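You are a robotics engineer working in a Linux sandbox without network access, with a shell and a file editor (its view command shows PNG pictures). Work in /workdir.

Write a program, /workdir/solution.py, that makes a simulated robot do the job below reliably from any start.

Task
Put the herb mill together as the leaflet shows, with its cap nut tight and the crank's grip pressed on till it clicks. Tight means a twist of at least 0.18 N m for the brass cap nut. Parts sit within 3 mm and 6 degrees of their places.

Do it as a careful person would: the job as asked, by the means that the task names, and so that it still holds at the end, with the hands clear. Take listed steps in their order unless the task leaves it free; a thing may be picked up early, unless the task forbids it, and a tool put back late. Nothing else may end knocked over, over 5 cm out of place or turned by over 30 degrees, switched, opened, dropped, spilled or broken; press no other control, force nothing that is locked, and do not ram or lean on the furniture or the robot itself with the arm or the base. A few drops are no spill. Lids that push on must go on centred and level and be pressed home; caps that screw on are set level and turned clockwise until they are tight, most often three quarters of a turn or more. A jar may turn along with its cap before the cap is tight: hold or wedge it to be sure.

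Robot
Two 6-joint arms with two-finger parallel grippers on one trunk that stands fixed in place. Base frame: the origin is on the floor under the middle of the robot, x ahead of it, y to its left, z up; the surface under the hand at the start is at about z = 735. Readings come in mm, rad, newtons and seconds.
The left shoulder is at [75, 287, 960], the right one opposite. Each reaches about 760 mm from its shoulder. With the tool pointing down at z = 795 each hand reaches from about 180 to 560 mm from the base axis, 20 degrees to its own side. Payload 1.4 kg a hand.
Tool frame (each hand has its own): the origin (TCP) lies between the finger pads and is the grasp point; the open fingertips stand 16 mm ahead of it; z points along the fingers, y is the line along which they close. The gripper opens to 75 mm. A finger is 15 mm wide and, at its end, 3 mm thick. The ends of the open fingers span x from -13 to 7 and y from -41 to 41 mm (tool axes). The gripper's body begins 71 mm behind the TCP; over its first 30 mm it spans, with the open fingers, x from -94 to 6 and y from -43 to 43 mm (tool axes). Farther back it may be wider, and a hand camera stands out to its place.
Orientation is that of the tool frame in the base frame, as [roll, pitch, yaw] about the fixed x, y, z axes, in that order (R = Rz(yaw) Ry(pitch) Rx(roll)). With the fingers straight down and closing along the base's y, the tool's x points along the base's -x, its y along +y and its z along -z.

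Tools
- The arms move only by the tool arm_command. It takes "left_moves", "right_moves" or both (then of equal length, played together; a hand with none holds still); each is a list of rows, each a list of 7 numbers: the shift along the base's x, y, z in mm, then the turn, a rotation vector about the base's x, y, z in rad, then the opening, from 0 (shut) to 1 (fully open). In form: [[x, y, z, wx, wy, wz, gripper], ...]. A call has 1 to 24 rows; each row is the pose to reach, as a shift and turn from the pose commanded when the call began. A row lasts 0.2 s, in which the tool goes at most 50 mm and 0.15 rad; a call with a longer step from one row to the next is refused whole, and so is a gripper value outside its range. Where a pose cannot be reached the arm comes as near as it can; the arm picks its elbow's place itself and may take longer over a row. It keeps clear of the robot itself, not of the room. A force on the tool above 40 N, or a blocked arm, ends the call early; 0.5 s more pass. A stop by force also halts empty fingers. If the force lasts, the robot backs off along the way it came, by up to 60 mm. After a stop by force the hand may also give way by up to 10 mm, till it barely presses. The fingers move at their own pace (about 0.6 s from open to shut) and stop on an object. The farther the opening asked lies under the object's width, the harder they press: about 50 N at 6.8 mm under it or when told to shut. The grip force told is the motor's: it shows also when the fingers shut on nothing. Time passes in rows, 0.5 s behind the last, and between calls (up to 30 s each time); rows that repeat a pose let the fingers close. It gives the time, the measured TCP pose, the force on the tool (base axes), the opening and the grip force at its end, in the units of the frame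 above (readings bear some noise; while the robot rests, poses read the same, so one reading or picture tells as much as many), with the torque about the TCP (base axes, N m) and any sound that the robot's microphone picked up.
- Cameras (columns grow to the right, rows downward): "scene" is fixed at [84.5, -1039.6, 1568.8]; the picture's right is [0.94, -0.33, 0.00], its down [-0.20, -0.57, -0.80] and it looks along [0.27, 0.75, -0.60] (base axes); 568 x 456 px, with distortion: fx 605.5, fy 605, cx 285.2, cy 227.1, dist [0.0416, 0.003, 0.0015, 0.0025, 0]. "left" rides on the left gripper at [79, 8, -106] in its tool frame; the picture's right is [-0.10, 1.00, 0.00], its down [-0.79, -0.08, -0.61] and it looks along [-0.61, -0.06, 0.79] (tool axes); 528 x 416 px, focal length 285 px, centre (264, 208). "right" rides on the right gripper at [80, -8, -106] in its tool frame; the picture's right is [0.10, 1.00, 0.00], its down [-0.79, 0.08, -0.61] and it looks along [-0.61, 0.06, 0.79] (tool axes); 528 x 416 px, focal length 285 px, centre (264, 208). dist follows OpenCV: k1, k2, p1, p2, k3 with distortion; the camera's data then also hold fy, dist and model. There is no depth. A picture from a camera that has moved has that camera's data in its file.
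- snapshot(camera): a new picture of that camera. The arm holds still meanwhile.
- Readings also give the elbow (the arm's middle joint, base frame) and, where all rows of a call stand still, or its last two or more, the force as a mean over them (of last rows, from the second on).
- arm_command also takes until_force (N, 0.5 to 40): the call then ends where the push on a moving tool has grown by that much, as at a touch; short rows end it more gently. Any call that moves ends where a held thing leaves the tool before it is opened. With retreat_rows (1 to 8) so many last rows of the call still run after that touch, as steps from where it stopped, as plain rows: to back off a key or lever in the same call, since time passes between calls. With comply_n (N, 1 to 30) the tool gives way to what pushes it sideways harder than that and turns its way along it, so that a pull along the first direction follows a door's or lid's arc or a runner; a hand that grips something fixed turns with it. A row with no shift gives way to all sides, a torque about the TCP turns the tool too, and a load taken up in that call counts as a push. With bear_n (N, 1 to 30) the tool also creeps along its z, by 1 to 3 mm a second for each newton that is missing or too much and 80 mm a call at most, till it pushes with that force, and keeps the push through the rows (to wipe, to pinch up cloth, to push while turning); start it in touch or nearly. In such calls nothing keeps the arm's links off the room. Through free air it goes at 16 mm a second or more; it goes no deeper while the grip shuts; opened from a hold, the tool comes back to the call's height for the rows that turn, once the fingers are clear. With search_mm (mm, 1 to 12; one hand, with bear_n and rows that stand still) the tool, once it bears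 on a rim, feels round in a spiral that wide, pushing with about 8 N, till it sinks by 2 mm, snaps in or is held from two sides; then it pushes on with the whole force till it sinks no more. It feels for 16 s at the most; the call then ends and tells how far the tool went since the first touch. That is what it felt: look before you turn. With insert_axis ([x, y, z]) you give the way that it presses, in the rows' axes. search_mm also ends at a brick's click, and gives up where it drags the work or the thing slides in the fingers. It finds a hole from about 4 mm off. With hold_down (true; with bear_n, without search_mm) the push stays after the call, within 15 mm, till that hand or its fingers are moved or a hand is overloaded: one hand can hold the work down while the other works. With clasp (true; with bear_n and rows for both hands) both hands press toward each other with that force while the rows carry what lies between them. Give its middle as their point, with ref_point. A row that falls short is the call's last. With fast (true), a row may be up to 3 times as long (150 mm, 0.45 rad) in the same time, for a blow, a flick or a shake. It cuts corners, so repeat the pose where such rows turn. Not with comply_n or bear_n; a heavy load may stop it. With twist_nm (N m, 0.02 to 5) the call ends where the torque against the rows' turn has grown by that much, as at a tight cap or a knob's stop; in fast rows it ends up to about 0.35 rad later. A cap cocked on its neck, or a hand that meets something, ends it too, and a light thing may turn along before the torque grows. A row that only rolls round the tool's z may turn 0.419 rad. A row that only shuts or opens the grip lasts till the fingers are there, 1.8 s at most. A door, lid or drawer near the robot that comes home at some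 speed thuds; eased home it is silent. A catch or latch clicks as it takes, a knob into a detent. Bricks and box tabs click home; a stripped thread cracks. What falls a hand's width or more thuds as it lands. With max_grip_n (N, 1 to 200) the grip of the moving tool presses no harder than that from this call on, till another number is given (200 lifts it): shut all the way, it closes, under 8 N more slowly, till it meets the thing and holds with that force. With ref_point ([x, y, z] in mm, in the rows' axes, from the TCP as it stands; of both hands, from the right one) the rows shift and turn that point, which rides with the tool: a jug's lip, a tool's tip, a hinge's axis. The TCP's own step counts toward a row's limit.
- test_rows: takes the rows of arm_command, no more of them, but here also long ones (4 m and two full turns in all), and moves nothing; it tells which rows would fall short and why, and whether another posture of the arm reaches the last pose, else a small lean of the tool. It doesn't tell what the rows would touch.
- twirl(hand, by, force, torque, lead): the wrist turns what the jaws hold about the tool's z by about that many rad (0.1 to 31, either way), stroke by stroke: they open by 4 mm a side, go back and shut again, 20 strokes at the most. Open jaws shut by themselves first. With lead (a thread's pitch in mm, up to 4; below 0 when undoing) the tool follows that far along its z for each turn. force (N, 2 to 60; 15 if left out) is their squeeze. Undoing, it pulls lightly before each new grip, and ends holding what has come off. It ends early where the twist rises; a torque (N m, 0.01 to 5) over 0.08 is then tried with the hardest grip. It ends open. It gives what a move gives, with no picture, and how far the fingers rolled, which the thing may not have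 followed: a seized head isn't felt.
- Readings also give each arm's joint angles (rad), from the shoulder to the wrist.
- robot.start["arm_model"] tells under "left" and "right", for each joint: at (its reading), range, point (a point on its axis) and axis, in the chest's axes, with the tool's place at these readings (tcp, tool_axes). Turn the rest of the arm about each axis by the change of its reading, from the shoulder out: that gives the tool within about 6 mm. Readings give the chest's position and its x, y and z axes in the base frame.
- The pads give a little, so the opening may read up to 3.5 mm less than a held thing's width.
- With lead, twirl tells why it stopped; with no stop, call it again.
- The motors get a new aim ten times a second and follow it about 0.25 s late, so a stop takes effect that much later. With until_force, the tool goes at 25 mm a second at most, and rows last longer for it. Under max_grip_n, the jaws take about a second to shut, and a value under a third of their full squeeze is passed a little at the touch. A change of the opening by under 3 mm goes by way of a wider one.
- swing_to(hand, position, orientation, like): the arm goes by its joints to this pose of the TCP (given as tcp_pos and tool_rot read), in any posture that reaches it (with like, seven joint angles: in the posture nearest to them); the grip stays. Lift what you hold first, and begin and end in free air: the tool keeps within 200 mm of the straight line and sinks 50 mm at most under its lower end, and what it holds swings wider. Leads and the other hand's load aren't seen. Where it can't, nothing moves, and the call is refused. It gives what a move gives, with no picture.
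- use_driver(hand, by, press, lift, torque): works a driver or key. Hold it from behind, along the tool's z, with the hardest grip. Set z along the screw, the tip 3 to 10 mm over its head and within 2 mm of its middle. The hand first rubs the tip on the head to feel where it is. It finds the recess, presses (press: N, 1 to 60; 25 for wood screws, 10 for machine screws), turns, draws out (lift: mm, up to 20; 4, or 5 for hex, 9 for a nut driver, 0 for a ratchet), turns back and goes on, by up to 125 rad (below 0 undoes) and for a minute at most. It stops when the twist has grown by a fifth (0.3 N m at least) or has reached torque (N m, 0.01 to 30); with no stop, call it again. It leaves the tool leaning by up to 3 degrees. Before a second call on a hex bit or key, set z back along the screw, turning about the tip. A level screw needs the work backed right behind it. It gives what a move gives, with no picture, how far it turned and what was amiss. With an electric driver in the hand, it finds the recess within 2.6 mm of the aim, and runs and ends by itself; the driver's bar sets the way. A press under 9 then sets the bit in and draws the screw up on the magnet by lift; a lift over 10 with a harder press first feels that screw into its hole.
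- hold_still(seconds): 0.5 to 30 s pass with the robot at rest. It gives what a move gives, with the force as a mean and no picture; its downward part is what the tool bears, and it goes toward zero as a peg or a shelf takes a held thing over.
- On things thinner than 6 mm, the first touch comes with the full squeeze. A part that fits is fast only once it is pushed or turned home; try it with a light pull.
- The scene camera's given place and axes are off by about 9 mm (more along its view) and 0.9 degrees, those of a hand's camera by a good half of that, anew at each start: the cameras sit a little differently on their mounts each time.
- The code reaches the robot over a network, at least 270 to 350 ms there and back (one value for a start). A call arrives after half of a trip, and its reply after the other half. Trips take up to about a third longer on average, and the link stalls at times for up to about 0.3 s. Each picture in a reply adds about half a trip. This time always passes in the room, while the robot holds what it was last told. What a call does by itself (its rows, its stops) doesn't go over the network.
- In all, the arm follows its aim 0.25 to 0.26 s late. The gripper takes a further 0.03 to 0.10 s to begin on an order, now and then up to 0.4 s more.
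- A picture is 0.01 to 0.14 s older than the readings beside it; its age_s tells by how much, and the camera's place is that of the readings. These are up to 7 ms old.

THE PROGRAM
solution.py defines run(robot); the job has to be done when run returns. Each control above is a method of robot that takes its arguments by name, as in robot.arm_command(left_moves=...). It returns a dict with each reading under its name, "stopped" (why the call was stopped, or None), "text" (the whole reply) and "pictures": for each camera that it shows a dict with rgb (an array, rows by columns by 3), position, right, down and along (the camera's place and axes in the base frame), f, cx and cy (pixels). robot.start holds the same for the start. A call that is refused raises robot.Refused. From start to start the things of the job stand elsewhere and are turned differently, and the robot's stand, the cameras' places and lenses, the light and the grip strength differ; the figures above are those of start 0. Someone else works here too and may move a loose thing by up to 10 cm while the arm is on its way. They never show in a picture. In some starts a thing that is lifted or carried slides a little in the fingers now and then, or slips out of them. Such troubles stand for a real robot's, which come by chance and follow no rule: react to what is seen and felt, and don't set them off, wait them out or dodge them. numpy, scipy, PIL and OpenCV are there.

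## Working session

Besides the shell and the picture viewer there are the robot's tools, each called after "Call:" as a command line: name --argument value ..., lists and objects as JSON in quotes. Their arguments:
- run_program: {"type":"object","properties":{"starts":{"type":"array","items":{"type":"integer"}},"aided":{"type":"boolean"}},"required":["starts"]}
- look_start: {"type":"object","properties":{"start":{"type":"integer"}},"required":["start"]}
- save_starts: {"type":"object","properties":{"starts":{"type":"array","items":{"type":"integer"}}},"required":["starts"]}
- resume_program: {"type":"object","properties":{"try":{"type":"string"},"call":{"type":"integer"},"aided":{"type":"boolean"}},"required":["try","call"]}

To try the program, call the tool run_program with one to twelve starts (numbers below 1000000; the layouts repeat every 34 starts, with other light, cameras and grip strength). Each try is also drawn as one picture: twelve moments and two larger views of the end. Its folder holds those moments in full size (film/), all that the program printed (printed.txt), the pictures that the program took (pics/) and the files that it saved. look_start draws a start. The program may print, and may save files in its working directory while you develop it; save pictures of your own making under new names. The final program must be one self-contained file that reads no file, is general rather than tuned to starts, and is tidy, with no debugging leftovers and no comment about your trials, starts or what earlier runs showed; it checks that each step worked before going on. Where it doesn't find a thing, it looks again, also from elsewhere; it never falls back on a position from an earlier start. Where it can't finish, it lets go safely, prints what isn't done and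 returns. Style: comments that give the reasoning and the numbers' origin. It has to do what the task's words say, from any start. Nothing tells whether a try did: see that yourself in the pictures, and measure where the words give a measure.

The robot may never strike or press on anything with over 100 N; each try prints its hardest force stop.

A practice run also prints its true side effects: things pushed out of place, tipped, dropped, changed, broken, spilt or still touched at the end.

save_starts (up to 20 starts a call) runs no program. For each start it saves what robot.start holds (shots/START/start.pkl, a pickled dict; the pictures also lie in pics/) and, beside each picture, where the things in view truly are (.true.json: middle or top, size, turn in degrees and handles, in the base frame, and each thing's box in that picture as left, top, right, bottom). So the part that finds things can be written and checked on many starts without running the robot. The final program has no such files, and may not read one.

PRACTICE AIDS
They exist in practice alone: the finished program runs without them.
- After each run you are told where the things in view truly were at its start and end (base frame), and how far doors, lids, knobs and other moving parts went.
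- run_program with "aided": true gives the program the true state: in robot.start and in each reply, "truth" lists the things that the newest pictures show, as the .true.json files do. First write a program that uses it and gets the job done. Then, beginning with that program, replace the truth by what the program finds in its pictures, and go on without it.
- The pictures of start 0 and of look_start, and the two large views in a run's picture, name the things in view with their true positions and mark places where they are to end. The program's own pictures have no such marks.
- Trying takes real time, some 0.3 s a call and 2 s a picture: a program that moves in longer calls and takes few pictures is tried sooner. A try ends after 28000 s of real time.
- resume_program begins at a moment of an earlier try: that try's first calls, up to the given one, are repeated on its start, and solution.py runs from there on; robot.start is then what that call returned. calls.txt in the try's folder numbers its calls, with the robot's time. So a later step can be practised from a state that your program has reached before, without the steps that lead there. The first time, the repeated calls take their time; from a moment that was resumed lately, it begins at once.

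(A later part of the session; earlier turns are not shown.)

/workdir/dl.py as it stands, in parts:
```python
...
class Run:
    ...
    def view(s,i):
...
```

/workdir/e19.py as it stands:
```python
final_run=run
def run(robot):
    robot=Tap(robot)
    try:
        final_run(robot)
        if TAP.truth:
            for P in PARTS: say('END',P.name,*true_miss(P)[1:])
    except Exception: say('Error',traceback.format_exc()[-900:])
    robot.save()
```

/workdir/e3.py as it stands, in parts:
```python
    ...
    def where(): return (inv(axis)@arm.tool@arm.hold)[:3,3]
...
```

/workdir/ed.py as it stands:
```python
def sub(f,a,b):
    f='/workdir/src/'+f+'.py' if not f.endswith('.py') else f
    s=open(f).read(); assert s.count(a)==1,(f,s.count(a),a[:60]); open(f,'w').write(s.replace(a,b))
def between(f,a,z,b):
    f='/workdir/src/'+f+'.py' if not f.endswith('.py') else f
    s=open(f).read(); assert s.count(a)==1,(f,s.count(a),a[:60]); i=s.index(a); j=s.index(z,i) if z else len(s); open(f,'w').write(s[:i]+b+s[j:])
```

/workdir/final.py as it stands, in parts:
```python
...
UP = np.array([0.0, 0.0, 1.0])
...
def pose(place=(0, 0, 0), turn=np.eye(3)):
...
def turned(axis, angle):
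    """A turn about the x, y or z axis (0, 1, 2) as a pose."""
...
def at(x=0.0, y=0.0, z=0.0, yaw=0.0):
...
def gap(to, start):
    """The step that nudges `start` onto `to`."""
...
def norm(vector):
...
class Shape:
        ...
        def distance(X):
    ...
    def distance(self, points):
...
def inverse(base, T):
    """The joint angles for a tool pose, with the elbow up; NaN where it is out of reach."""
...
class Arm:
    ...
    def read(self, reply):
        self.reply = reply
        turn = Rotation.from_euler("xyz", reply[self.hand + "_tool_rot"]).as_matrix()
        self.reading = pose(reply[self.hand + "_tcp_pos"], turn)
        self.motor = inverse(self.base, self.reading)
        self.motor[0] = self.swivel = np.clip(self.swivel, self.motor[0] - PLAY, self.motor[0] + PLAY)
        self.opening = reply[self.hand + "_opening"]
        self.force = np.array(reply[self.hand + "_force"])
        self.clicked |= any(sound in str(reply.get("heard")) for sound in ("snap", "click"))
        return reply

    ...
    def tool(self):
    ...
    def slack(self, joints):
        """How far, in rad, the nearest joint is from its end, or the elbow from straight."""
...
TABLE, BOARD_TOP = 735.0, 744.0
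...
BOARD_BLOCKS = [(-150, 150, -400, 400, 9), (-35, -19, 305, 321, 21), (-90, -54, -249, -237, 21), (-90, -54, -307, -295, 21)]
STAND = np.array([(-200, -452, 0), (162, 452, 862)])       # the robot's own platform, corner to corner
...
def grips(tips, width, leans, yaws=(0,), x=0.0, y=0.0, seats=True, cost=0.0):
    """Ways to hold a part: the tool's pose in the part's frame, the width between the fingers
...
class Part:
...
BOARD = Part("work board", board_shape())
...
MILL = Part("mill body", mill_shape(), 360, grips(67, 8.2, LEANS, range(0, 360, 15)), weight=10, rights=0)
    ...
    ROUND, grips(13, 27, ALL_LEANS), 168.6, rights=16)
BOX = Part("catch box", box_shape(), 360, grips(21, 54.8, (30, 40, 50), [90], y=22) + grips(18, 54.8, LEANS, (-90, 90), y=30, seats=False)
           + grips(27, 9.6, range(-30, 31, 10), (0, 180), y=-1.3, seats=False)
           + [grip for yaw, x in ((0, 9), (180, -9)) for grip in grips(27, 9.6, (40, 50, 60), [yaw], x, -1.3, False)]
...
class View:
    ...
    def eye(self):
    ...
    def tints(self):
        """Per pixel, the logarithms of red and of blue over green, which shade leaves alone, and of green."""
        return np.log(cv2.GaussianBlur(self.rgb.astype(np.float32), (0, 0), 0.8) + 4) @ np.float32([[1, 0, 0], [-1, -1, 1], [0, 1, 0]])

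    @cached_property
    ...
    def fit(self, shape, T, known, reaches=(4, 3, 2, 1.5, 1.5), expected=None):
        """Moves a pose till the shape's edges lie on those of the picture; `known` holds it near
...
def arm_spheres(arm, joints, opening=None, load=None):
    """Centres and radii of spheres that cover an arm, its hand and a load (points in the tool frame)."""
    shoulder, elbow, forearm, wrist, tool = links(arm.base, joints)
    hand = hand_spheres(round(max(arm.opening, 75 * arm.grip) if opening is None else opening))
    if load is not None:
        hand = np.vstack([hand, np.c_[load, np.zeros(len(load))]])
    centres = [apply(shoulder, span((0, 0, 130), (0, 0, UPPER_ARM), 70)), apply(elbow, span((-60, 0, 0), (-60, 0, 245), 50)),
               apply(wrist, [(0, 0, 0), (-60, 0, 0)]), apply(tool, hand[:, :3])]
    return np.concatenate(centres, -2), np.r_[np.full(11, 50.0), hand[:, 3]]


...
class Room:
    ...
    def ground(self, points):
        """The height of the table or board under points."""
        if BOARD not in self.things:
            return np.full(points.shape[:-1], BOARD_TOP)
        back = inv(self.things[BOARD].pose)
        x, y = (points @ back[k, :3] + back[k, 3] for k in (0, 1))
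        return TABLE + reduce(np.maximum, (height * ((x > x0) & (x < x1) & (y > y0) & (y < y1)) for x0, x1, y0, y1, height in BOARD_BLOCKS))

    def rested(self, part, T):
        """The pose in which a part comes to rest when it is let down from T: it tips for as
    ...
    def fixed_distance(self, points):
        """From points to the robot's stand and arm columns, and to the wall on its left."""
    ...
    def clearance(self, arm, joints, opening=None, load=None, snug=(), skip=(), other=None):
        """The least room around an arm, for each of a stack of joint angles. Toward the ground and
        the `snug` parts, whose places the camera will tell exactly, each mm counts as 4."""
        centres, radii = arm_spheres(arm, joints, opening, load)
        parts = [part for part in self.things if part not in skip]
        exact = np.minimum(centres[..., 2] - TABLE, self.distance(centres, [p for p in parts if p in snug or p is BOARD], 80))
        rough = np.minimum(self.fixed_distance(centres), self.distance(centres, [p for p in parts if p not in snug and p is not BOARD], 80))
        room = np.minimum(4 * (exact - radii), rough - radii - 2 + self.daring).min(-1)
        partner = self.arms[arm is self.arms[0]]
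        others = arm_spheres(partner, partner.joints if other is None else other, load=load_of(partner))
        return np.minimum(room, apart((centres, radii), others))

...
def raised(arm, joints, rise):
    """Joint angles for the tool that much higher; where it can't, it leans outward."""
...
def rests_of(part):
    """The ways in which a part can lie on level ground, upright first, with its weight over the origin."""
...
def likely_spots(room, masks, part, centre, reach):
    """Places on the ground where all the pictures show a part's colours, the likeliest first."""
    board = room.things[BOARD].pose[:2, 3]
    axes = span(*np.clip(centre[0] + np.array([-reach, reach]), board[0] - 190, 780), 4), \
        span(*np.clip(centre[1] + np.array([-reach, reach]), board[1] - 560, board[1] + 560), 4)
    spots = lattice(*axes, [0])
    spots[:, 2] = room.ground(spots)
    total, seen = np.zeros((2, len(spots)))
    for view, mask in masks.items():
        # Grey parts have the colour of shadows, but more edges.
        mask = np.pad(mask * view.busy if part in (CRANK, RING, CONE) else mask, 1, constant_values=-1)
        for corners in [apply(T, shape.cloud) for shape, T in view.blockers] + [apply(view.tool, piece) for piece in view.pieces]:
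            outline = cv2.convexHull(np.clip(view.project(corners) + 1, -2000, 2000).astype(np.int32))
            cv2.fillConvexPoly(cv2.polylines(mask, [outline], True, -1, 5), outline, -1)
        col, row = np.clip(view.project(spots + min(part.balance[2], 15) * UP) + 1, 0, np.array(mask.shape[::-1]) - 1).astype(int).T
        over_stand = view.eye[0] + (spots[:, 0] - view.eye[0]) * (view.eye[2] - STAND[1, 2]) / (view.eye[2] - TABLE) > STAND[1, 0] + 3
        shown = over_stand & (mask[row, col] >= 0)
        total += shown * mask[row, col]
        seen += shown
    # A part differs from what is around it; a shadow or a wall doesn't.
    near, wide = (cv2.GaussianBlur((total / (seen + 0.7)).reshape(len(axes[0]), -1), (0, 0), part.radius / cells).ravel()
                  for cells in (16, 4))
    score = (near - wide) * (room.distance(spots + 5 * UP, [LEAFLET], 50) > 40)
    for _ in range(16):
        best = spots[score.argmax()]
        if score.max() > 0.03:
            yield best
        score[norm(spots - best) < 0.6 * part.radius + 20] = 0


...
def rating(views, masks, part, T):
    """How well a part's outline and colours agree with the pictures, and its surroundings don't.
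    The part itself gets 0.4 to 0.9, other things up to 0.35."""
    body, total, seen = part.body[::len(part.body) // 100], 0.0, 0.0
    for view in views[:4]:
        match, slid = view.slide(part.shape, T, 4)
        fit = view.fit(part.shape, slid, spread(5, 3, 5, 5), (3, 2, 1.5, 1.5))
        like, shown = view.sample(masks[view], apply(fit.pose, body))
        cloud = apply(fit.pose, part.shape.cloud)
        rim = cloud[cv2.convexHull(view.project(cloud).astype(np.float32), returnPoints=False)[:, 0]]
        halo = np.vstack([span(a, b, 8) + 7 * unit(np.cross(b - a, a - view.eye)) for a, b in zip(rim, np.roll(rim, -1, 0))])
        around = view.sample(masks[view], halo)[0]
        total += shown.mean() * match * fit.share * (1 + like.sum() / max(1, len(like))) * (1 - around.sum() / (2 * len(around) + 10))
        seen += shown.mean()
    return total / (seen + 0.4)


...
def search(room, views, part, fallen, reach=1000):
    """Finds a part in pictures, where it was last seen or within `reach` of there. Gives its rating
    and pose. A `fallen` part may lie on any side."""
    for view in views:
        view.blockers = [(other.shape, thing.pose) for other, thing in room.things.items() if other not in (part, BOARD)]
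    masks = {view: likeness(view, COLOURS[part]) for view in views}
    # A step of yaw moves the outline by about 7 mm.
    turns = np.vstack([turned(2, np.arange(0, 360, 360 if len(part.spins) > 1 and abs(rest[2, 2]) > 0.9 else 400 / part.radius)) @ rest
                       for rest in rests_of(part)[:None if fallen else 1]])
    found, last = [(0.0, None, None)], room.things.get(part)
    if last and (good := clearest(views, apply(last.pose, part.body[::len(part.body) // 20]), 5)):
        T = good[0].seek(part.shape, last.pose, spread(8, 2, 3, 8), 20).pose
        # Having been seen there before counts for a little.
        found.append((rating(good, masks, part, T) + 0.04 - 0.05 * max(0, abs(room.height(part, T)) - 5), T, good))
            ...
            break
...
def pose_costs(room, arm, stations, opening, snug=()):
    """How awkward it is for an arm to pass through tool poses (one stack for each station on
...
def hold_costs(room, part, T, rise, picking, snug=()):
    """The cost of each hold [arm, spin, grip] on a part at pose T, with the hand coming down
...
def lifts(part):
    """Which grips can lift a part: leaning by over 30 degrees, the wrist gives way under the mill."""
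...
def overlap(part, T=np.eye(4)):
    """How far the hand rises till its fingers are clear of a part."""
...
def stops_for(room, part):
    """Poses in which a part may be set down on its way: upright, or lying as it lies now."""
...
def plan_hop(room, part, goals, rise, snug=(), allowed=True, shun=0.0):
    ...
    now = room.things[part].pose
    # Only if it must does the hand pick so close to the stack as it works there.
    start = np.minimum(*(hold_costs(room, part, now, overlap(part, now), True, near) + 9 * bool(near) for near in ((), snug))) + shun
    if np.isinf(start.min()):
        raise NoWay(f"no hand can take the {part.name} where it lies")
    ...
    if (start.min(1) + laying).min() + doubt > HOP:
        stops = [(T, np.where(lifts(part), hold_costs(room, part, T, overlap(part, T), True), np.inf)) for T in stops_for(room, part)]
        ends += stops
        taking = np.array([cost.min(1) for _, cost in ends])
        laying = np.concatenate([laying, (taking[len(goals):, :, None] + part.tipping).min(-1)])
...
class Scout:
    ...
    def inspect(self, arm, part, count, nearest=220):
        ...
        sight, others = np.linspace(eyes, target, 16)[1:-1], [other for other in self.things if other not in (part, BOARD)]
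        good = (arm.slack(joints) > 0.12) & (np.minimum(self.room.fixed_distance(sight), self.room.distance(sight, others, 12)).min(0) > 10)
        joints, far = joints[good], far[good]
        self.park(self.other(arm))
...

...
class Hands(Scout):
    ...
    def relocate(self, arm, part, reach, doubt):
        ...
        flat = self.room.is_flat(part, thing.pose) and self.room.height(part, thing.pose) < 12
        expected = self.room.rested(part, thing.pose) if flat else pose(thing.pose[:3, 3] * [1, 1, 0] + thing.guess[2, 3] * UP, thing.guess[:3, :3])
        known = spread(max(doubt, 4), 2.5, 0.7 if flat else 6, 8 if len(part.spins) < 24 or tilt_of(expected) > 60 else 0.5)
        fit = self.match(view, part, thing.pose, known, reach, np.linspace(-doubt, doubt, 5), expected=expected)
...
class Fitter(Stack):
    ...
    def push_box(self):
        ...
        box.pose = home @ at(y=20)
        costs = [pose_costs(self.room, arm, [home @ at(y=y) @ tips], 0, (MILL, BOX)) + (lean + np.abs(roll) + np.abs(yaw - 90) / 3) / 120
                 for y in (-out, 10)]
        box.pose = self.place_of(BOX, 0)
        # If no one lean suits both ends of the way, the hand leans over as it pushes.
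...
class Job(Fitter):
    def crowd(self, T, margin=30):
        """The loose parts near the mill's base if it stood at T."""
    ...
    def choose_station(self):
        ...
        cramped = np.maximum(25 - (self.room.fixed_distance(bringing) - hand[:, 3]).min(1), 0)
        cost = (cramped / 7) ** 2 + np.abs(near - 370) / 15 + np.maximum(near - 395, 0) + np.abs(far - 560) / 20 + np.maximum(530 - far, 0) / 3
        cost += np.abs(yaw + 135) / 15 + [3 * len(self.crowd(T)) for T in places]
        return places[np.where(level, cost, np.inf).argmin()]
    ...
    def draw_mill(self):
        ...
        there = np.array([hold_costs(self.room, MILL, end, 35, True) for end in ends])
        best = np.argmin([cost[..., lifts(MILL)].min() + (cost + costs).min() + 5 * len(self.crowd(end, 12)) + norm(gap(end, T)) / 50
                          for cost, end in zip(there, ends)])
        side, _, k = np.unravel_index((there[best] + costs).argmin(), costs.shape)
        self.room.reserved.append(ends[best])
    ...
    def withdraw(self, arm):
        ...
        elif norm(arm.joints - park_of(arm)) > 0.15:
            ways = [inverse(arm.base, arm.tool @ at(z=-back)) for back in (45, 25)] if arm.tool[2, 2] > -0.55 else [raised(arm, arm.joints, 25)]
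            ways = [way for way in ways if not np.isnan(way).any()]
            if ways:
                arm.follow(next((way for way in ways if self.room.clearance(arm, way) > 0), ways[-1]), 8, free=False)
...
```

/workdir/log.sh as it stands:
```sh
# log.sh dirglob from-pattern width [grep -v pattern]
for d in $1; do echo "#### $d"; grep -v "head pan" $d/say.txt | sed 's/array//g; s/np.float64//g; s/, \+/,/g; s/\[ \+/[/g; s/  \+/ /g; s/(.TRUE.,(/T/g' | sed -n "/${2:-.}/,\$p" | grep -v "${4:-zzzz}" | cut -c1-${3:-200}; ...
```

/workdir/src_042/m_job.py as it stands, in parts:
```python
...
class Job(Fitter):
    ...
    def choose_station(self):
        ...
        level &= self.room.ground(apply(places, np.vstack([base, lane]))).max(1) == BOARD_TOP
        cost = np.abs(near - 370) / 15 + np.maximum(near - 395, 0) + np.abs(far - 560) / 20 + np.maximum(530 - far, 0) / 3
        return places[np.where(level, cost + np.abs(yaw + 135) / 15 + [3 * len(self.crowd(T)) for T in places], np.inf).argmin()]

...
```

```bash
cd /workdir; export OPENBLAS_NUM_THREADS=1; cat > p6.py <<'EOF'
from ed import *
sub('c_arm','self.force = np.array(reply[self.hand + "_force"])','self.force = np.array(reply[self.hand + "_force"])       # dev')
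sub('g_room','shoulder, elbow, forearm, wrist, tool = links','shoulder, elbow, _, wrist, tool = links')
sub('d_parts','''grips(21, 54.8, (30, 40, 50), [90], y=22) + grips(18''','''grips(21, 54.8, (30, 40, 50), [90], y=22)
           + grips(18''')
sub('d_parts','''BOX = Part(''','''# The box is seated in a hold across both sides. To get it there, it can be taken by its front plate or by one wall.
BOX = Part(''')
sub('e_view','''        return np.log(cv2.GaussianBlur(self.rgb.astype(np.float32), (0, 0), 0.8) + 4) @ np.float32([[1, 0, 0], [-1, -1, 1], [0, 1, 0]])
''','''        smooth = cv2.GaussianBlur(self.rgb.astype(np.float32), (0, 0), 0.8)
        return np.log(smooth + 4) @ np.float32([[1, 0, 0], [-1, -1, 1], [0, 1, 0]])
''')
sub('g_room','''        return TABLE + reduce(np.maximum, (height * ((x > x0) & (x < x1) & (y > y0) & (y < y1)) for x0, x1, y0, y1, height in BOARD_BLOCKS))
''','''        heights = (height * ((x > x0) & (x < x1) & (y > y0) & (y < y1)) for x0, x1, y0, y1, height in BOARD_BLOCKS)
        return TABLE + reduce(np.maximum, heights)
''')
sub('g_room','''        rough = np.minimum(self.fixed_distance(centres), self.distance(centres, [p for p in parts if p not in snug and p is not BOARD], 80))
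''','''        loose = [part for part in parts if part not in snug and part is not BOARD]
        rough = np.minimum(self.fixed_distance(centres), self.distance(centres, loose, 80))
''')
sub('g_sight','''        over_stand = view.eye[0] + (spots[:, 0] - view.eye[0]) * (view.eye[2] - STAND[1, 2]) / (view.eye[2] - TABLE) > STAND[1, 0] + 3
''','''        share = (view.eye[2] - STAND[1, 2]) / (view.eye[2] - TABLE)
        over_stand = view.eye[0] + (spots[:, 0] - view.eye[0]) * share > STAND[1, 0] + 3
''')
sub('g_sight','''        total += shown.mean() * match * fit.share * (1 + like.sum() / max(1, len(like))) * (1 - around.sum() / (2 * len(around) + 10))
''','''        colour = (1 + like.sum() / max(1, len(like))) * (1 - around.sum() / (2 * len(around) + 10))
        total += shown.mean() * match * fit.share * colour
''')
sub('g_sight','''    turns = np.vstack([turned(2, np.arange(0, 360, 360 if len(part.spins) > 1 and abs(rest[2, 2]) > 0.9 else 400 / part.radius)) @ rest
                       for rest in rests_of(part)[:None if fallen else 1]])
''','''    rests = rests_of(part)[:None if fallen else 1]
    steps = [360 if len(part.spins) > 1 and abs(rest[2, 2]) > 0.9 else 400 / part.radius for rest in rests]
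    turns = np.vstack([turned(2, np.arange(0, 360, step)) @ rest for rest, step in zip(rests, steps)])
''')
sub('h_plan','''    start = np.minimum(*(hold_costs(room, part, now, overlap(part, now), True, near) + 9 * bool(near) for near in ((), snug))) + shun
''','''    start = shun + np.minimum(*(hold_costs(room, part, now, overlap(part, now), True, near) + 9 * bool(near)
                                for near in ((), snug)))
''')
sub('h_plan','''        stops = [(T, np.where(lifts(part), hold_costs(room, part, T, overlap(part, T), True), np.inf)) for T in stops_for(room, part)]
        ends += stops
''','''        stops = stops_for(room, part)
        ends += [(T, np.where(lifts(part), hold_costs(room, part, T, overlap(part, T), True), np.inf)) for T in stops]
''')
sub('h_scout','''        good = (arm.slack(joints) > 0.12) & (np.minimum(self.room.fixed_distance(sight), self.room.distance(sight, others, 12)).min(0) > 10)
''','''        unblocked = np.minimum(self.room.fixed_distance(sight), self.room.distance(sight, others, 12)).min(0) > 10
        good = (arm.slack(joints) > 0.12) & unblocked
''')
sub('i_hands','''        expected = self.room.rested(part, thing.pose) if flat else pose(thing.pose[:3, 3] * [1, 1, 0] + thing.guess[2, 3] * UP, thing.guess[:3, :3])
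''','''        as_before = pose(thing.pose[:3, 3] * [1, 1, 0] + thing.guess[2, 3] * UP, thing.guess[:3, :3])
        expected = self.room.rested(part, thing.pose) if flat else as_before
''')
sub('k_nut','''        costs = [pose_costs(self.room, arm, [home @ at(y=y) @ tips], 0, (MILL, BOX)) + (lean + np.abs(roll) + np.abs(yaw - 90) / 3) / 120
                 for y in (-out, 10)]
''','''        askew = (lean + np.abs(roll) + np.abs(yaw - 90) / 3) / 120
        costs = [pose_costs(self.room, arm, [home @ at(y=y) @ tips], 0, (MILL, BOX)) + askew for y in (-out, 10)]
''')
sub('m_job','''        cost = (cramped / 7) ** 2 + np.abs(near - 370) / 15 + np.maximum(near - 395, 0) + np.abs(far - 560) / 20 + np.maximum(530 - far, 0) / 3
        cost += np.abs(yaw + 135) / 15''','''        cost = np.abs(near - 370) / 15 + np.maximum(near - 395, 0) + np.abs(far - 560) / 20 + np.maximum(530 - far, 0) / 3
        cost += (cramped / 7) ** 2 + np.abs(yaw + 135) / 15''')
sub('m_job','''        best = np.argmin([cost[..., lifts(MILL)].min() + (cost + costs).min() + 5 * len(self.crowd(end, 12)) + norm(gap(end, T)) / 50
                          for cost, end in zip(there, ends)])
''','''        best = np.argmin([cost[..., lifts(MILL)].min() + (cost + costs).min() + 5 * len(self.crowd(end, 12))
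                          + norm(gap(end, T)) / 50 for cost, end in zip(there, ends)])
''')
sub('m_job','''            ways = [inverse(arm.base, arm.tool @ at(z=-back)) for back in (45, 25)] if arm.tool[2, 2] > -0.55 else [raised(arm, arm.joints, 25)]
            ways = [way for way in ways if not np.isnan(way).any()]
''','''            # A hand that points down rises; one that lies level draws back, as far as the stand allows.
            backs = [inverse(arm.base, arm.tool @ at(z=-back)) for back in (45, 25)]
            ways = [way for way in (backs if arm.tool[2, 2] > -0.55 else [raised(arm, arm.joints, 25)]) if not np.isnan(way).any()]
''')
EOF
python3 p6.py; python3 strip.py final.py; python3 mk.py e19.py; (Q=1 python3 fake.py 1 2>&1 | tail -8 | cut -c1-200) & (Q=1 python3 fake.py 13 2>&1 | tail -8 | cut -c1-200); wait
```

```text
unused ['_', 'run']
undefined []
long [(1364, 134)]
2655 lines
The cap nut is down, and has stood a twist of 0.50 N m.
The grip has clicked as it was put on.
The herb mill is put together.
## 1 calls 710 robot s 1184 cpu 61
[4 1/2] station [400. 100. 744.] -135 ['red hopper']
The cap nut is down, and has stood a twist of 0.50 N m.
The grip has clicked as it was put on.
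The herb mill is put together.
## 13 calls 724 robot s 1209 cpu 71
[4 1/1] station [400. 150. 744.] -135 ['brass screen']
[23 5/5] == draw mill right 40 inf [-47.9   0.    1.2  -0.   -0.1  -0. ]
```

Call:
run_program --starts '[102,103,107,109,111,113,114,116]'

```text
start 102: the program ran to its end; ended at 2619 s after 1149 calls; force stops 0; side effects: none; picture: runs/046_start102/film.png
truly, at the start (base frame, mm): mill body middle [507.0, -101.0, 785.0], turned -160.0 degrees; brass screen middle [413.0, 41.0, 751.0], turned -24.0 degrees; ring burr middle [534.0, 104.0, 756.0], turned 50.0 degrees; cone burr middle [194.0, 78.0, 790.0], turned 3.0 degrees; red hopper middle [259.0, 294.0, 769.0], turned -44.0 degrees; hopper lid middle [542.0, -257.0, 753.0], turned 173.0 degrees; white spacer middle [331.0, -44.0, 751.0], turned 172.0 degrees; crank middle [206.0, -70.0, 754.0], turned 106.0 degrees; catch box middle [418.0, -307.0, 763.0], turned 161.0 degrees; brass cap nut middle [232.0, -379.0, 754.0], turned -122.0 degrees; crank grip middle [203.0, -295.0, 753.0], turned 56.0 degrees; mill work board middle [368.0, -54.0, 745.0], turned -90.0 degrees
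truly, at the end (base frame, mm): mill body middle [437.0, 205.0, 786.0], turned -150.0 degrees; red hopper middle [436.0, 204.0, 848.0], turned 20.0 degrees; hopper lid middle [436.0, 204.0, 879.0], turned 172.0 degrees; white spacer middle [435.0, 204.0, 899.0], turned 57.0 degrees; crank middle [413.0, 178.0, 919.0], turned -130.0 degrees; catch box middle [419.0, -307.0, 763.0], turned 161.0 degrees; brass cap nut middle [434.0, 202.0, 925.0], turned -115.0 degrees; crank grip middle [343.0, 169.0, 757.0], turned 123.0 degrees; mill work board middle [369.0, -53.0, 745.0], turned -90.0 degrees
truly, parts that move: door lever turns from 0 (shut) to 40 (open) degrees: -0 at the start, -0 to -0 on the way, -0 at the end
Mishap: the fingers have slipped off the nut.
The cap nut is down, and has stood a twist of 0.47 N m.
Mishap: the crank grip does not sit in its place.
Mishap: the crank grip does not sit in its place.
Mishap: the crank grip does not sit in its place.
Mishap: no hand can take the crank grip where it lies.
Mishap: no hand can take the crank grip where it lies.
Mishap: no hand can take the crank grip where it lies.
Not done: putting the crank grip in place (no hand can take the crank grip where it lies); pressing the grip on; setting the crank straight; putting the catch box in place; pushing the catch box home

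start 103: the program ran to its end; ended at 2134 s after 925 calls; force stops 0; side effects: none; picture: runs/046_start103/film.png
truly, at the start (base frame, mm): mill body middle [417.0, -62.0, 786.0], turned -90.0 degrees; brass screen middle [368.0, 291.0, 751.0], turned 164.0 degrees; ring burr middle [507.0, 258.0, 759.0], turned -79.0 degrees; cone burr middle [255.0, 193.0, 799.0], turned 154.0 degrees; red hopper middle [525.0, 115.0, 766.0], turned 107.0 degrees; hopper lid middle [504.0, -218.0, 756.0], turned 119.0 degrees; white spacer middle [220.0, 109.0, 751.0], turned 142.0 degrees; crank middle [248.0, -399.0, 757.0], turned 11.0 degrees; catch box middle [465.0, -360.0, 763.0], turned -68.0 degrees; brass cap nut middle [554.0, -44.0, 745.0], turned -3.0 degrees; crank grip middle [220.0, -132.0, 762.0], turned -159.0 degrees; mill work board middle [357.0, -62.0, 745.0], turned -90.0 degrees
truly, at the end (base frame, mm): mill body middle [390.0, 120.0, 786.0], turned -134.0 degrees; ring burr middle [391.0, 120.0, 820.0], turned -136.0 degrees; red hopper middle [390.0, 119.0, 848.0], turned 90.0 degrees; hopper lid middle [389.0, 119.0, 879.0], turned 155.0 degrees; white spacer middle [389.0, 119.0, 899.0], turned 85.0 degrees; crank middle [365.0, 94.0, 919.0], turned -134.0 degrees; catch box middle [375.0, 135.0, 773.0], turned -134.0 degrees; brass cap nut middle [388.0, 118.0, 925.0], turned -61.0 degrees; crank grip middle [341.0, 69.0, 931.0], turned 24.0 degrees; mill work board middle [358.0, -61.0, 745.0], turned -90.0 degrees
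truly, parts that move: door lever turns from 0 (shut) to 40 (open) degrees: -0 at the start, -0 to -0 on the way, -0 at the end
The cap nut is down, and has stood a twist of 0.84 N m.
The grip has clicked as it was put on.
Mishap: the catch box slipped out of the fingers.
The herb mill is put together.

start 107: the program ran to its end; ended at 2563 s after 1158 calls; force stops 0; side effects: none; picture: runs/046_start107/film.png
truly, at the start (base frame, mm): mill body middle [545.0, -46.0, 785.0], turned 7.0 degrees; brass screen middle [376.0, 97.0, 751.0], turned 8.0 degrees; ring burr middle [321.0, 245.0, 759.0], turned 132.0 degrees; cone burr middle [482.0, 322.0, 799.0], turned -16.0 degrees; red hopper middle [582.0, 214.0, 766.0], turned 115.0 degrees; hopper lid middle [486.0, -204.0, 756.0], turned -90.0 degrees; white spacer middle [310.0, 33.0, 751.0], turned 113.0 degrees; crank middle [337.0, -309.0, 762.0], turned -46.0 degrees; catch box middle [281.0, -91.0, 763.0], turned -71.0 degrees; brass cap nut middle [586.0, -321.0, 745.0], turned 149.0 degrees; crank grip middle [464.0, -374.0, 762.0], turned 105.0 degrees; mill work board middle [411.0, -34.0, 745.0], turned -90.0 degrees
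truly, at the end (base frame, mm): mill body middle [406.0, 130.0, 786.0], turned -133.0 degrees; ring burr middle [406.0, 130.0, 820.0], turned -132.0 degrees; red hopper middle [406.0, 130.0, 848.0], turned -3.0 degrees; hopper lid middle [405.0, 129.0, 879.0], turned -141.0 degrees; white spacer middle [405.0, 129.0, 899.0], turned 69.0 degrees; crank middle [382.0, 104.0, 919.0], turned -133.0 degrees; catch box middle [389.0, 145.0, 773.0], turned -131.0 degrees; brass cap nut middle [404.0, 128.0, 925.0], turned 32.0 degrees; crank grip middle [357.0, 78.0, 931.0], turned -24.0 degrees; mill work board middle [412.0, -34.0, 745.0], turned -90.0 degrees
truly, parts that move: door lever turns from 0 (shut) to 40 (open) degrees: -0 at the start, -0 to -0 on the way, -0 at the end
Mishap: the red hopper slipped out of the fingers.
Mishap: the hopper lid slipped out of the fingers.
The cap nut is down, and has stood a twist of 0.79 N m.
The grip has clicked as it was put on.
The herb mill is put together.

start 109: the program ran to its end; ended at 2471 s after 1074 calls; force stops 0; side effects: none; picture: runs/046_start109/film.png
truly, at the start (base frame, mm): mill body middle [470.0, -112.0, 786.0], turned -151.0 degrees; brass screen middle [430.0, 285.0, 751.0], turned -169.0 degrees; ring burr middle [253.0, 243.0, 759.0], turned -24.0 degrees; cone burr middle [511.0, 163.0, 799.0], turned 139.0 degrees; red hopper middle [387.0, 82.0, 769.0], turned -92.0 degrees; hopper lid middle [394.0, -279.0, 756.0], turned -77.0 degrees; white spacer middle [345.0, 2.0, 751.0], turned -89.0 degrees; crank middle [282.0, -456.0, 757.0], turned -51.0 degrees; catch box middle [222.0, -209.0, 763.0], turned -166.0 degrees; brass cap nut middle [397.0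, -447.0, 754.0], turned -153.0 degrees; crank grip middle [276.0, -360.0, 762.0], turned 98.0 degrees; mill work board middle [362.0, -93.0, 745.0], turned -90.0 degrees
truly, at the end (base frame, mm): mill body middle [436.0, 230.0, 786.0], turned -152.0 degrees; ring burr middle [436.0, 230.0, 820.0], turned 26.0 degrees; red hopper middle [435.0, 230.0, 848.0], turned -40.0 degrees; hopper lid middle [435.0, 229.0, 879.0], turned -82.0 degrees; white spacer middle [434.0, 229.0, 899.0], turned 128.0 degrees; crank middle [404.0, 214.0, 919.0], turned -153.0 degrees; catch box middle [425.0, 249.0, 773.0], turned -152.0 degrees; brass cap nut middle [433.0, 229.0, 925.0], turned 114.0 degrees; crank grip middle [372.0, 198.0, 930.0], turned -74.0 degrees; door lever middle [-61.0, 572.0, 1021.0], turned to -0.0 degrees (shut 0.0, open 40.0); mill work board middle [363.0, -93.0, 745.0], turned -90.0 degrees
truly, parts that move: door lever turns from 0 (shut) to 40 (open) degrees: -0 at the start, -0 to -0 on the way, -0 at the end
The cap nut is down, and has stood a twist of 0.52 N m.
The grip has clicked.
Mishap: the catch box is not where it was.
The herb mill is put together.

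start 111: the program ran to its end; ended at 1938 s after 859 calls; force stops 0; side effects: none; picture: runs/046_start111/film.png
truly, at the start (base frame, mm): mill body middle [508.0, 47.0, 786.0], turned 96.0 degrees; brass screen middle [256.0, 202.0, 750.0], turned 171.0 degrees; ring burr middle [449.0, 191.0, 759.0], turned 5.0 degrees; cone burr middle [435.0, 353.0, 799.0], turned 144.0 degrees; red hopper middle [572.0, 307.0, 768.0], turned 174.0 degrees; hopper lid middle [438.0, -161.0, 756.0], turned -81.0 degrees; white spacer middle [351.0, 343.0, 751.0], turned 21.0 degrees; crank middle [466.0, -347.0, 757.0], turned 133.0 degrees; catch box middle [322.0, -24.0, 763.0], turned 64.0 degrees; brass cap nut middle [598.0, -156.0, 745.0], turned 148.0 degrees; crank grip middle [263.0, -316.0, 762.0], turned 42.0 degrees; mill work board middle [411.0, 16.0, 745.0], turned -90.0 degrees
truly, at the end (base frame, mm): mill body middle [402.0, 158.0, 786.0], turned -133.0 degrees; ring burr middle [402.0, 158.0, 820.0], turned 47.0 degrees; red hopper middle [402.0, 158.0, 848.0], turned 111.0 degrees; hopper lid middle [401.0, 158.0, 879.0], turned -116.0 degrees; crank middle [378.0, 133.0, 919.0], turned -133.0 degrees; catch box middle [386.0, 172.0, 773.0], turned -133.0 degrees; brass cap nut middle [400.0, 157.0, 925.0], turned 31.0 degrees; crank grip middle [353.0, 107.0, 931.0], turned -16.0 degrees; door lever middle [-11.0, 672.0, 1021.0], turned to -0.0 degrees (shut 0.0, open 40.0); mill work board middle [411.0, 16.0, 745.0], turned -90.0 degrees
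truly, parts that move: door lever turns from 0 (shut) to 40 (open) degrees: -0 at the start, -0 to -0 on the way, -0 at the end
The cap nut is down, and has stood a twist of 0.44 N m.
The grip has clicked as it was put on.
Mishap: the catch box is not all the way in.
The herb mill is put together.

start 113: the program ran to its end; ended at 2309 s after 992 calls; force stops 0; side effects: none; picture: runs/046_start113/film.png
truly, at the start (base frame, mm): mill body middle [387.0, -167.0, 786.0], turned -90.0 degrees; brass screen middle [292.0, -32.0, 751.0], turned -135.0 degrees; ring burr middle [378.0, 103.0, 759.0], turned 64.0 degrees; cone burr middle [547.0, -58.0, 790.0], turned -7.0 degrees; red hopper middle [525.0, 81.0, 767.0], turned -74.0 degrees; hopper lid middle [454.0, -426.0, 756.0], turned -69.0 degrees; white spacer middle [507.0, -177.0, 751.0], turned 41.0 degrees; crank middle [277.0, -483.0, 757.0], turned -174.0 degrees; catch box middle [227.0, -226.0, 763.0], turned 16.0 degrees; brass cap nut middle [351.0, -438.0, 754.0], turned 2.0 degrees; crank grip middle [547.0, -231.0, 753.0], turned 101.0 degrees; mill work board middle [361.0, -134.0, 745.0], turned -90.0 degrees; mill leaflet middle [737.0, -196.0, 868.0], turned -79.0 degrees
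truly, at the end (base frame, mm): mill body middle [436.0, 200.0, 786.0], turned -142.0 degrees; ring burr middle [436.0, 199.0, 820.0], turned -143.0 degrees; red hopper middle [437.0, 199.0, 848.0], turned -122.0 degrees; hopper lid middle [437.0, 199.0, 879.0], turned -65.0 degrees; white spacer middle [436.0, 198.0, 899.0], turned 158.0 degrees; crank middle [410.0, 178.0, 919.0], turned -142.0 degrees; catch box middle [422.0, 217.0, 773.0], turned -142.0 degrees; brass cap nut middle [436.0, 198.0, 925.0], turned -125.0 degrees; crank grip middle [382.0, 156.0, 931.0], turned 124.0 degrees; mill work board middle [362.0, -134.0, 745.0], turned -90.0 degrees
Mishap: the fingers have slipped off the nut.
The cap nut is down, and has stood a twist of 0.91 N m.
The grip has clicked as it was put on.
The herb mill is put together.

start 114: the program ran to its end; ended at 2414 s after 1017 calls; force stops 0; side effects: none; picture: runs/046_start114/film.png
truly, at the start (base frame, mm): mill body middle [489.0, 81.0, 786.0], turned 22.0 degrees; brass screen middle [296.0, 401.0, 751.0], turned 46.0 degrees; ring burr middle [451.0, 432.0, 759.0], turned 9.0 degrees; cone burr middle [531.0, 328.0, 799.0], turned -153.0 degrees; red hopper middle [477.0, 239.0, 769.0], turned -88.0 degrees; hopper lid middle [572.0, -91.0, 756.0], turned 71.0 degrees; white spacer middle [289.0, 209.0, 751.0], turned -115.0 degrees; crank middle [341.0, -215.0, 764.0], turned 75.0 degrees; catch box middle [411.0, -93.0, 763.0], turned -113.0 degrees; brass cap nut middle [328.0, 65.0, 754.0], turned -117.0 degrees; crank grip middle [565.0, -293.0, 762.0], turned 14.0 degrees; mill work board middle [422.0, 57.0, 745.0], turned -88.0 degrees
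truly, at the end (base frame, mm): mill body middle [404.0, 164.0, 786.0], turned -131.0 degrees; ring burr middle [404.0, 164.0, 820.0], turned -129.0 degrees; red hopper middle [404.0, 164.0, 848.0], turned 51.0 degrees; hopper lid middle [404.0, 163.0, 879.0], turned 47.0 degrees; crank middle [381.0, 137.0, 919.0], turned -132.0 degrees; catch box middle [386.0, 180.0, 773.0], turned -130.0 degrees; brass cap nut middle [402.0, 162.0, 925.0], turned 63.0 degrees; crank grip middle [357.0, 111.0, 930.0], turned 86.0 degrees; mill work board middle [424.0, 58.0, 745.0], turned -88.0 degrees
truly, parts that move: door lever turns from 0 (shut) to 40 (open) degrees: -0 at the start, -0 to -0 on the way, -0 at the end
The cap nut is down, and has stood a twist of 0.82 N m.
Mishap: the crank grip does not sit in its place.
Mishap: the arm was stopped on its way.
The grip has clicked.
The herb mill is put together.

start 116: the program ran to its end; ended at 2128 s after 924 calls; force stops 0; side effects: none; picture: runs/046_start116/film.png
truly, at the start (base frame, mm): mill body middle [409.0, 32.0, 786.0], turned 0.0 degrees; brass screen middle [372.0, 223.0, 751.0], turned -30.0 degrees; ring burr middle [477.0, 387.0, 759.0], turned 2.0 degrees; cone burr middle [350.0, 357.0, 799.0], turned 52.0 degrees; red hopper middle [596.0, 46.0, 769.0], turned 156.0 degrees; hopper lid middle [575.0, -273.0, 756.0], turned -153.0 degrees; white spacer middle [514.0, 187.0, 751.0], turned -157.0 degrees; crank middle [461.0, -266.0, 757.0], turned -75.0 degrees; catch box middle [628.0, -112.0, 761.0], turned 178.0 degrees; brass cap nut middle [300.0, -248.0, 747.0], turned 176.0 degrees; crank grip middle [346.0, -234.0, 762.0], turned -178.0 degrees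; mill work board middle [461.0, 16.0, 745.0], turned -90.0 degrees
truly, at the end (base frame, mm): mill body middle [411.0, 95.0, 786.0], turned -153.0 degrees; ring burr middle [411.0, 95.0, 820.0], turned 26.0 degrees; red hopper middle [411.0, 95.0, 848.0], turned 116.0 degrees; hopper lid middle [411.0, 95.0, 879.0], turned -99.0 degrees; white spacer middle [410.0, 94.0, 899.0], turned -18.0 degrees; crank middle [380.0, 79.0, 919.0], turned -152.0 degrees; catch box middle [402.0, 115.0, 773.0], turned -153.0 degrees; brass cap nut middle [409.0, 94.0, 925.0], turned -126.0 degrees; crank grip middle [349.0, 62.0, 931.0], turned 109.0 degrees
truly, parts that move: door lever turns from 0 (shut) to 40 (open) degrees: -0 at the start, -0 to -0 on the way, -0 at the end
The cap nut is down, and has stood a twist of 0.56 N m.
The grip has clicked as it was put on.
Mishap: the catch box is not where it was.
The herb mill is put together.
```

```bash
cd /workdir; sh log.sh runs/046_start102 'STEP tightening' 170 'stroke 1[34]' | sed 's/{[^}]*}/&/' | head -75
```

```text
#### runs/046_start102
[548 1228/231] STEP tightening the cap nut
[552 1234/232] holder off by [-1.9 -1.9 2.7 0. 0.2 0.5] 140 45.00
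[571 1285/235] !! arm_command stopped in row 20 (left hand): the held thing left the tool; the commanded pose is now the measured one ['stopped in row 20 (left hand): the
[571 1285/235] TROUBLE the fingers have slipped off the nut 
[579 1303/236] holder off by [-0.8 -4.2 4. 0.3 -0.2 -2.3] 140 45.00
[715 1711/258] !! arm_command stopped in row 16 (left hand): the torque grew by the amount asked; the commanded pose is now the measured one ['stopped in row 16 (left han
[715 1711/258] stroke 115 0 -0.01 25.50 17.90
[723 1725/259] !! arm_command stopped in row 3 (left hand): the torque grew by the amount asked; the commanded pose is now the measured one ['stopped in row 3 (left hand)
[723 1725/259] stroke 1 0 -0.11 25.90 17.90
[731 1741/260] !! arm_command stopped in row 3 (left hand): the torque grew by the amount asked; the commanded pose is now the measured one ['stopped in row 3 (left hand)
[731 1741/260] stroke 5 0 -0.13 25.90 18.10
[739 1764/261] stroke 38 0 0.23 26.00 17.90
[746 1789/261] stroke 36 0 0.52 25.30 18.10
[753 1813/261] stroke 36 0 0.47 25.30 17.90
[760 1824/263] tight? [0.23,0.52,0.47] {'body': 94,'reen': 0,'burr': 0,'rank': 81} [-0.2 -0.5 1.5 0.7 -0.1 -0. ] 
[762 1828/265] sits? brass cap nut 0.84 0.10 [0.1 0.5 0.1 1. 0.3 0. ] 
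[763 1830/265] STEP putting the crank grip in place
[763 1835/270] == crank grip right lean -20 final False 10.18 [336.3 -60. 744. ]
[766 1840/270] found off by [0.9 1.3 1.9 -0.1 -2.6 -0. ]
[767 1841/270] !! arm_command None ["right hand out of reach,approached as far as the arm can: row 7 (row 7: the arm would meet the robot's body; short by 3.0 mm and 0.0 
[777 1851/271] taking [0.5 0.2 0.7 -2.5 -1.3 -1. ]
[788 1872/272] == crank grip left lean 0 final True 1.12 [378.4 174.4 914. ]
[792 1878/273] found off by [0.9 -0.8 2.1 -0.2 0.6 -0. ]
[806 1894/273] taking [-1.6 1.2 -0.7 -0.3 0.5 -0.1]
[814 1914/276] aim [-2.2 -1.5 25.3 0.2 -3.5] 0.99 {'body': 94,'reen': 0,'burr': 0,'acer': 0,'rank': 85} 
[816 1919/277] aim [-3.4 -1.5 23. 1.7 -6.3] 2.33 {'body': 89,'reen': 0,'burr': 0,'acer': 0,'rank': 87} 
[820 1929/279] aim [-1. -1.4 24.3 1.7 -7.3] 0.58 {'body': 94,'reen': 0,'burr': 0,'pper': 0,'acer': 0,'rank': 88} 
[825 1956/280] pressed [-0.8 -9.5 15.3 -6.6 15.8 0. ] [-1.8 -0.2 8.7] {'body': 89,'reen': 0,'burr': 0,'pper': 0,'acer': 0,'rank': 32} 
[830 1971/281] aim [-3.5 3.7 20.5 -1.7 -1.2] 5.40 {'body': 85,'reen': 0,'burr': 0,'acer': 0,'rank': 25} 
[832 1975/282] aim [0.7 -2.5 20.7 -0.6 -0.1] 2.52 {'body': 86,'reen': 0,'burr': 0,'acer': 0,'rank': 32} 
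[838 1985/283] aim [1. 0.1 24.4 -0.7 1.1] 1.32 {'body': 84,'reen': 0,'burr': 0,'acer': 0,'rank': 29} 
[841 1992/284] aim [-0.9 -0.8 23.7 -0.6 1.1] 0.87 {'body': 88,'reen': 0,'burr': 0,'acer': 0,'rank': 29} 
[849 2007/286] aim [0.7 -0.3 24.6 -0.7 1. ] 0.86 {'body': 86,'reen': 0,'burr': 0,'acer': 0,'rank': 30} 
[858 2031/287] pressed [2.3 -5.1 -1.9 0.9 0.8 -0. ] [0. -1.6 3.1] {'body': 96,'reen': 0,'burr': 0,'rank': 32} 
[860 2038/287] !! arm_command None ['heard: thud']
[862 2041/288] sits? crank grip 0.50 inf [0. 0. 0. 0. 0. 0.] 
[862 2041/288] TROUBLE the crank grip does not sit in its place 
[869 2051/291] sits? crank grip 0.50 inf [0. 0. 0. 0. 0. 0.] 
[876 2064/295] seen crank grip 0.31 (([304.5,145.5,756.4]),-6,90) 
[880 2071/296] seen crank grip 0.26 (([304. ,148.5,758.3]),47,89) 
[910 2096/298] seen crank grip 0.55 (([306.4,144.2,757.4]),36,82) 
[915 2102/299] seen crank grip 0.64 (([306. ,143.9,758.5]),38,84) 
[915 2120/316] == crank grip left lean -80 final False 24.73 [450.3 33.3 756.5]
[917 2128/316] found off by [1.8 -0.3 2. 1.9 -1.6 0.3]
[924 2134/316] taking [0.5 -1. 0.2 -0.2 0.1 -0.6]
[936 2162/318] == crank grip left lean 50 final True 6.69 [375.7 173.4 911.3]
[939 2166/318] found off by [-4. 5.7 1.2 -0.2 0.2 1.4]
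[956 2191/319] taking [-1. 1.8 -3. -1.4 1.2 1.2]
[969 2219/324] aim [0.2 -1.1 23.9 -1.4 -1.6] 0.61 {'body': 100,'reen': 0,'burr': 0,'rank': 48,'grip': 95} 
[973 2227/325] aim [-0.1 -1. 23.6 -1. -1.3] 0.58 {'body': 96,'reen': 0,'burr': 0,'rank': 41,'grip': 94} 
[979 2239/327] pressed [-1.2 0.4 -2. -0.7 0.6 -0. ] [0.7 0. -1. ] {'body': 93,'reen': 0,'burr': 0,'rank': 55,'grip': 0} 
[981 2242/327] !! arm_command None ['heard: thud']
[984 2248/330] sits? crank grip 0.50 inf [0. 0. 0. 0. 0. 0.] 
[984 2248/330] TROUBLE the crank grip does not sit in its place 
[993 2260/333] sits? crank grip 0.50 inf [0. 0. 0. 0. 0. 0.] 
[1000 2266/334] seen crank grip 0.68 (([288.3,146.8,757.5]),24,87) 
[1004 2271/335] seen crank grip 0.77 (([288.8,146.6,757.9]),24,88) 
[1004 2294/355] == crank grip left lean -90 final False 27.48 [453.1 30.3 756.5]
[1006 2303/355] found off by [2.2 -0.3 1.4 -0.1 0.1 -0.5]
[1007 2303/355] !! arm_command None ["left hand out of reach,approached as far as the arm can: row 2 (row 2: the arm would meet the robot's body; short by 13.0 mm and 0.0
[1016 2312/355] taking [0.5 -1.5 0.4 0.6 0. -0.1]
[1029 2356/375] == crank grip left lean 50 final True 7.27 [375.6 172.9 910.9]
[1032 2365/375] found off by [2.3 0.2 0.7 0.1 -0.1 1.3]
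[1045 2376/376] taking [-0.1 -0.8 2.3 -0.2 -0.2 0.3]
[1058 2401/380] aim [1.3 1. 25.7 -1.4 0.4] 1.99 {'body': 90,'reen': 0,'burr': 0,'rank': 43,'grip': 92} 
[1066 2417/382] aim [-0.7 -1.1 24.2 -1.6 0.6] 0.97 {'body': 90,'reen': 0,'burr': 0,'rank': 41,'grip': 100} 
[1069 2425/385] aim [0.3 -0.5 24.8 -1.4 0.5] 0.27 {'body': 89,'reen': 0,'burr': 0,'rank': 41,'grip': 96} 
[1075 2438/387] pressed [0.4 1.3 -6.7 0.2 -0.2 -0. ] [2.2 -2.2 -0.5] {'body': 92,'reen': 0,'burr': 0,'rank': 50,'grip': 0} 
[1077 2441/387] !! arm_command None ['heard: thud']
[1080 2447/390] sits? crank grip 0.50 inf [0. 0. 0. 0. 0. 0.] 
[1080 2447/390] TROUBLE the crank grip does not sit in its place 
[1089 2460/393] sits? crank grip 0.50 inf [0. 0. 0. 0. 0. 0.] 
[1096 2468/393] seen crank grip 0.61 (([345.9,169.9,760.1]),-158,82) 
[1100 2472/394] seen crank grip 0.76 (([345.6,169.7,760. ]),-158,82) 
```

```bash
cd /workdir; sh log.sh runs/046_start114 'STEP putting the crank grip' 170 | sed '/STEP putting the catch/,$d' | head -50; cat sh.py
```

```text
#### runs/046_start114
[794 2106/287] STEP putting the crank grip in place
[794 2107/288] == crank grip right lean -10 final True 4.26 [365.5 99.7 911.4]
[797 2111/288] found off by [3.3 0.6 1.7 0.9 0.3 -0. ]
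[822 2135/289] taking [4.6 1.1 0.7 -0.3 0.1 -0.4]
[831 2152/291] aim [12.5 0.3 32. -4.7 -0.1] 10.83 {'body': 99,'reen': 0,'burr': 0,'rank': 83} 
[833 2156/292] aim [2.9 -3.1 28.1 6.2 -4.4] 4.25 {'body': 92,'reen': 0,'burr': 0,'rank': 89} 
[835 2161/293] aim [6. 2.8 25.6 -6.1 1.2] 5.06 {'body': 99,'reen': 0,'burr': 0,'acer': 0,'rank': 84} 
[839 2168/294] aim [1.2 2.1 28. -7.1 1.8] 0.58 {'body': 99,'reen': 0,'burr': 0,'rank': 85} 
[842 2186/295] pressed [-0.6 -3.1 17.4 6.1 -2.5 0. ] [0.9 4.6 3.7] {'body': 94,'reen': 0,'burr': 0,'rank': 96} 
[846 2197/296] aim [-0. 4.9 21.2 -6.3 2. ] 4.72 {'body': 98,'reen': 0,'burr': 0,'acer': 0,'rank': 85} 
[848 2201/297] aim [0.1 -0.4 25.9 4.4 -3.2] 1.26 {'body': 93,'reen': 0,'burr': 0,'rank': 87} 
[855 2215/298] aim [0.1 1.4 25. 5. -4.2] 1.25 {'body': 94,'reen': 0,'burr': 0,'rank': 84} 
[857 2219/300] aim [1.6 0. 26.4 4.6 -3.6] 0.77 {'body': 94,'reen': 0,'burr': 0,'rank': 87} 
[859 2224/301] aim [0.7 0.8 26.8 4.8 -4.3] 0.40 {'body': 95,'reen': 0,'burr': 0,'rank': 83} 
[862 2239/302] pressed [2.2 0. 17.3 -4.8 2.7 0. ] [-1.4 -3.1 2.2] {'body': 100,'reen': 0,'burr': 0,'acer': 0,'rank': 96} 
[866 2249/303] aim [0.9 2.6 22.1 1.9 -1.6] 0.87 {'body': 97,'reen': 0,'burr': 0,'rank': 85} 
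[871 2258/304] aim [0.5 0.7 18.9 3.8 -3.2] 0.75 {'body': 95,'reen': 0,'burr': 0,'rank': 91} 
[880 2274/305] aim [1.9 2.7 25.7 2.8 -4.1] 0.83 {'body': 96,'reen': 0,'burr': 0,'rank': 81} 
[882 2277/306] aim [2.3 1.4 26.2 2.1 -3.3] 0.89 {'body': 95,'reen': 0,'burr': 0,'rank': 86} 
[889 2290/307] aim [1.3 2.6 26.6 2.2 -3.7] 0.70 {'body': 96,'reen': 0,'burr': 0,'rank': 84} 
[902 2327/308] pressed [3.1 0.8 0.4 -4.1 4.6 0. ] [1.2 0.4 4.9] {'body': 98,'reen': 0,'burr': 0,'rank': 96} 
[906 2337/310] sits? crank grip 0.50 inf [0. 0. 0. 0. 0. 0.] 
[906 2337/310] TROUBLE the crank grip does not sit in its place 
[915 2350/313] sits? crank grip 0.99 0.19 [2.6 -1.2 0.2 -1.3 0.7 0. ] 
[915 2350/313] STEP pressing the grip on
[916 2351/313] !! arm_command None ['left hand out of reach,approached as far as the arm can: row 9 (row 9: joint 4 at its end (1 is at the shoulder); short by 12.0 mm an
[916 2351/313] TROUBLE the arm was stopped on its way 
[926 2377/317] !! arm_command None ['heard: snap']
[926 2377/317] squeezed right -15.00 80.00 -90.00 43.60 True 
[928 2381/317] STEP setting the crank straight
[936 2394/322] straight? [2.9 0.1] -4.07 {'body': 90,'reen': 0,'burr': 0,'rank': 92} 
[940 2409/322] held [-3.3 -0.1 -1.4] 
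[942 2418/322] held [4.6 0. 2.1] 
[946 2425/324] straight? [2.5 0.6] -0.02 {'body': 90,'reen': 0,'burr': 0,'rank': 96} 
[950 2437/324] held [-2.4 -0.4 -1.4] 
[952 2447/324] held [1.9 -1.2 0.3] 
[956 2455/327] straight? [2.2 -0.1] 0.69 {'body': 89,'reen': 0,'burr': 0,'rank': 89} 
from dl import *
import sys
ims=[]; cols=3
for arg in sys.argv[1:]:
    if arg.startswith('runs/'): R=Run(arg); continue
    if arg.startswith('cols='): cols=int(arg[5:]); continue
    p=(arg.split(':')+['','',''])[:4]; ims.append(R.draw(int(p[0]),p[1] or None,float(p[2]) if p[2] else None,plain=bool(p[3])))
mos(ims,'v/a.png',cols)
```

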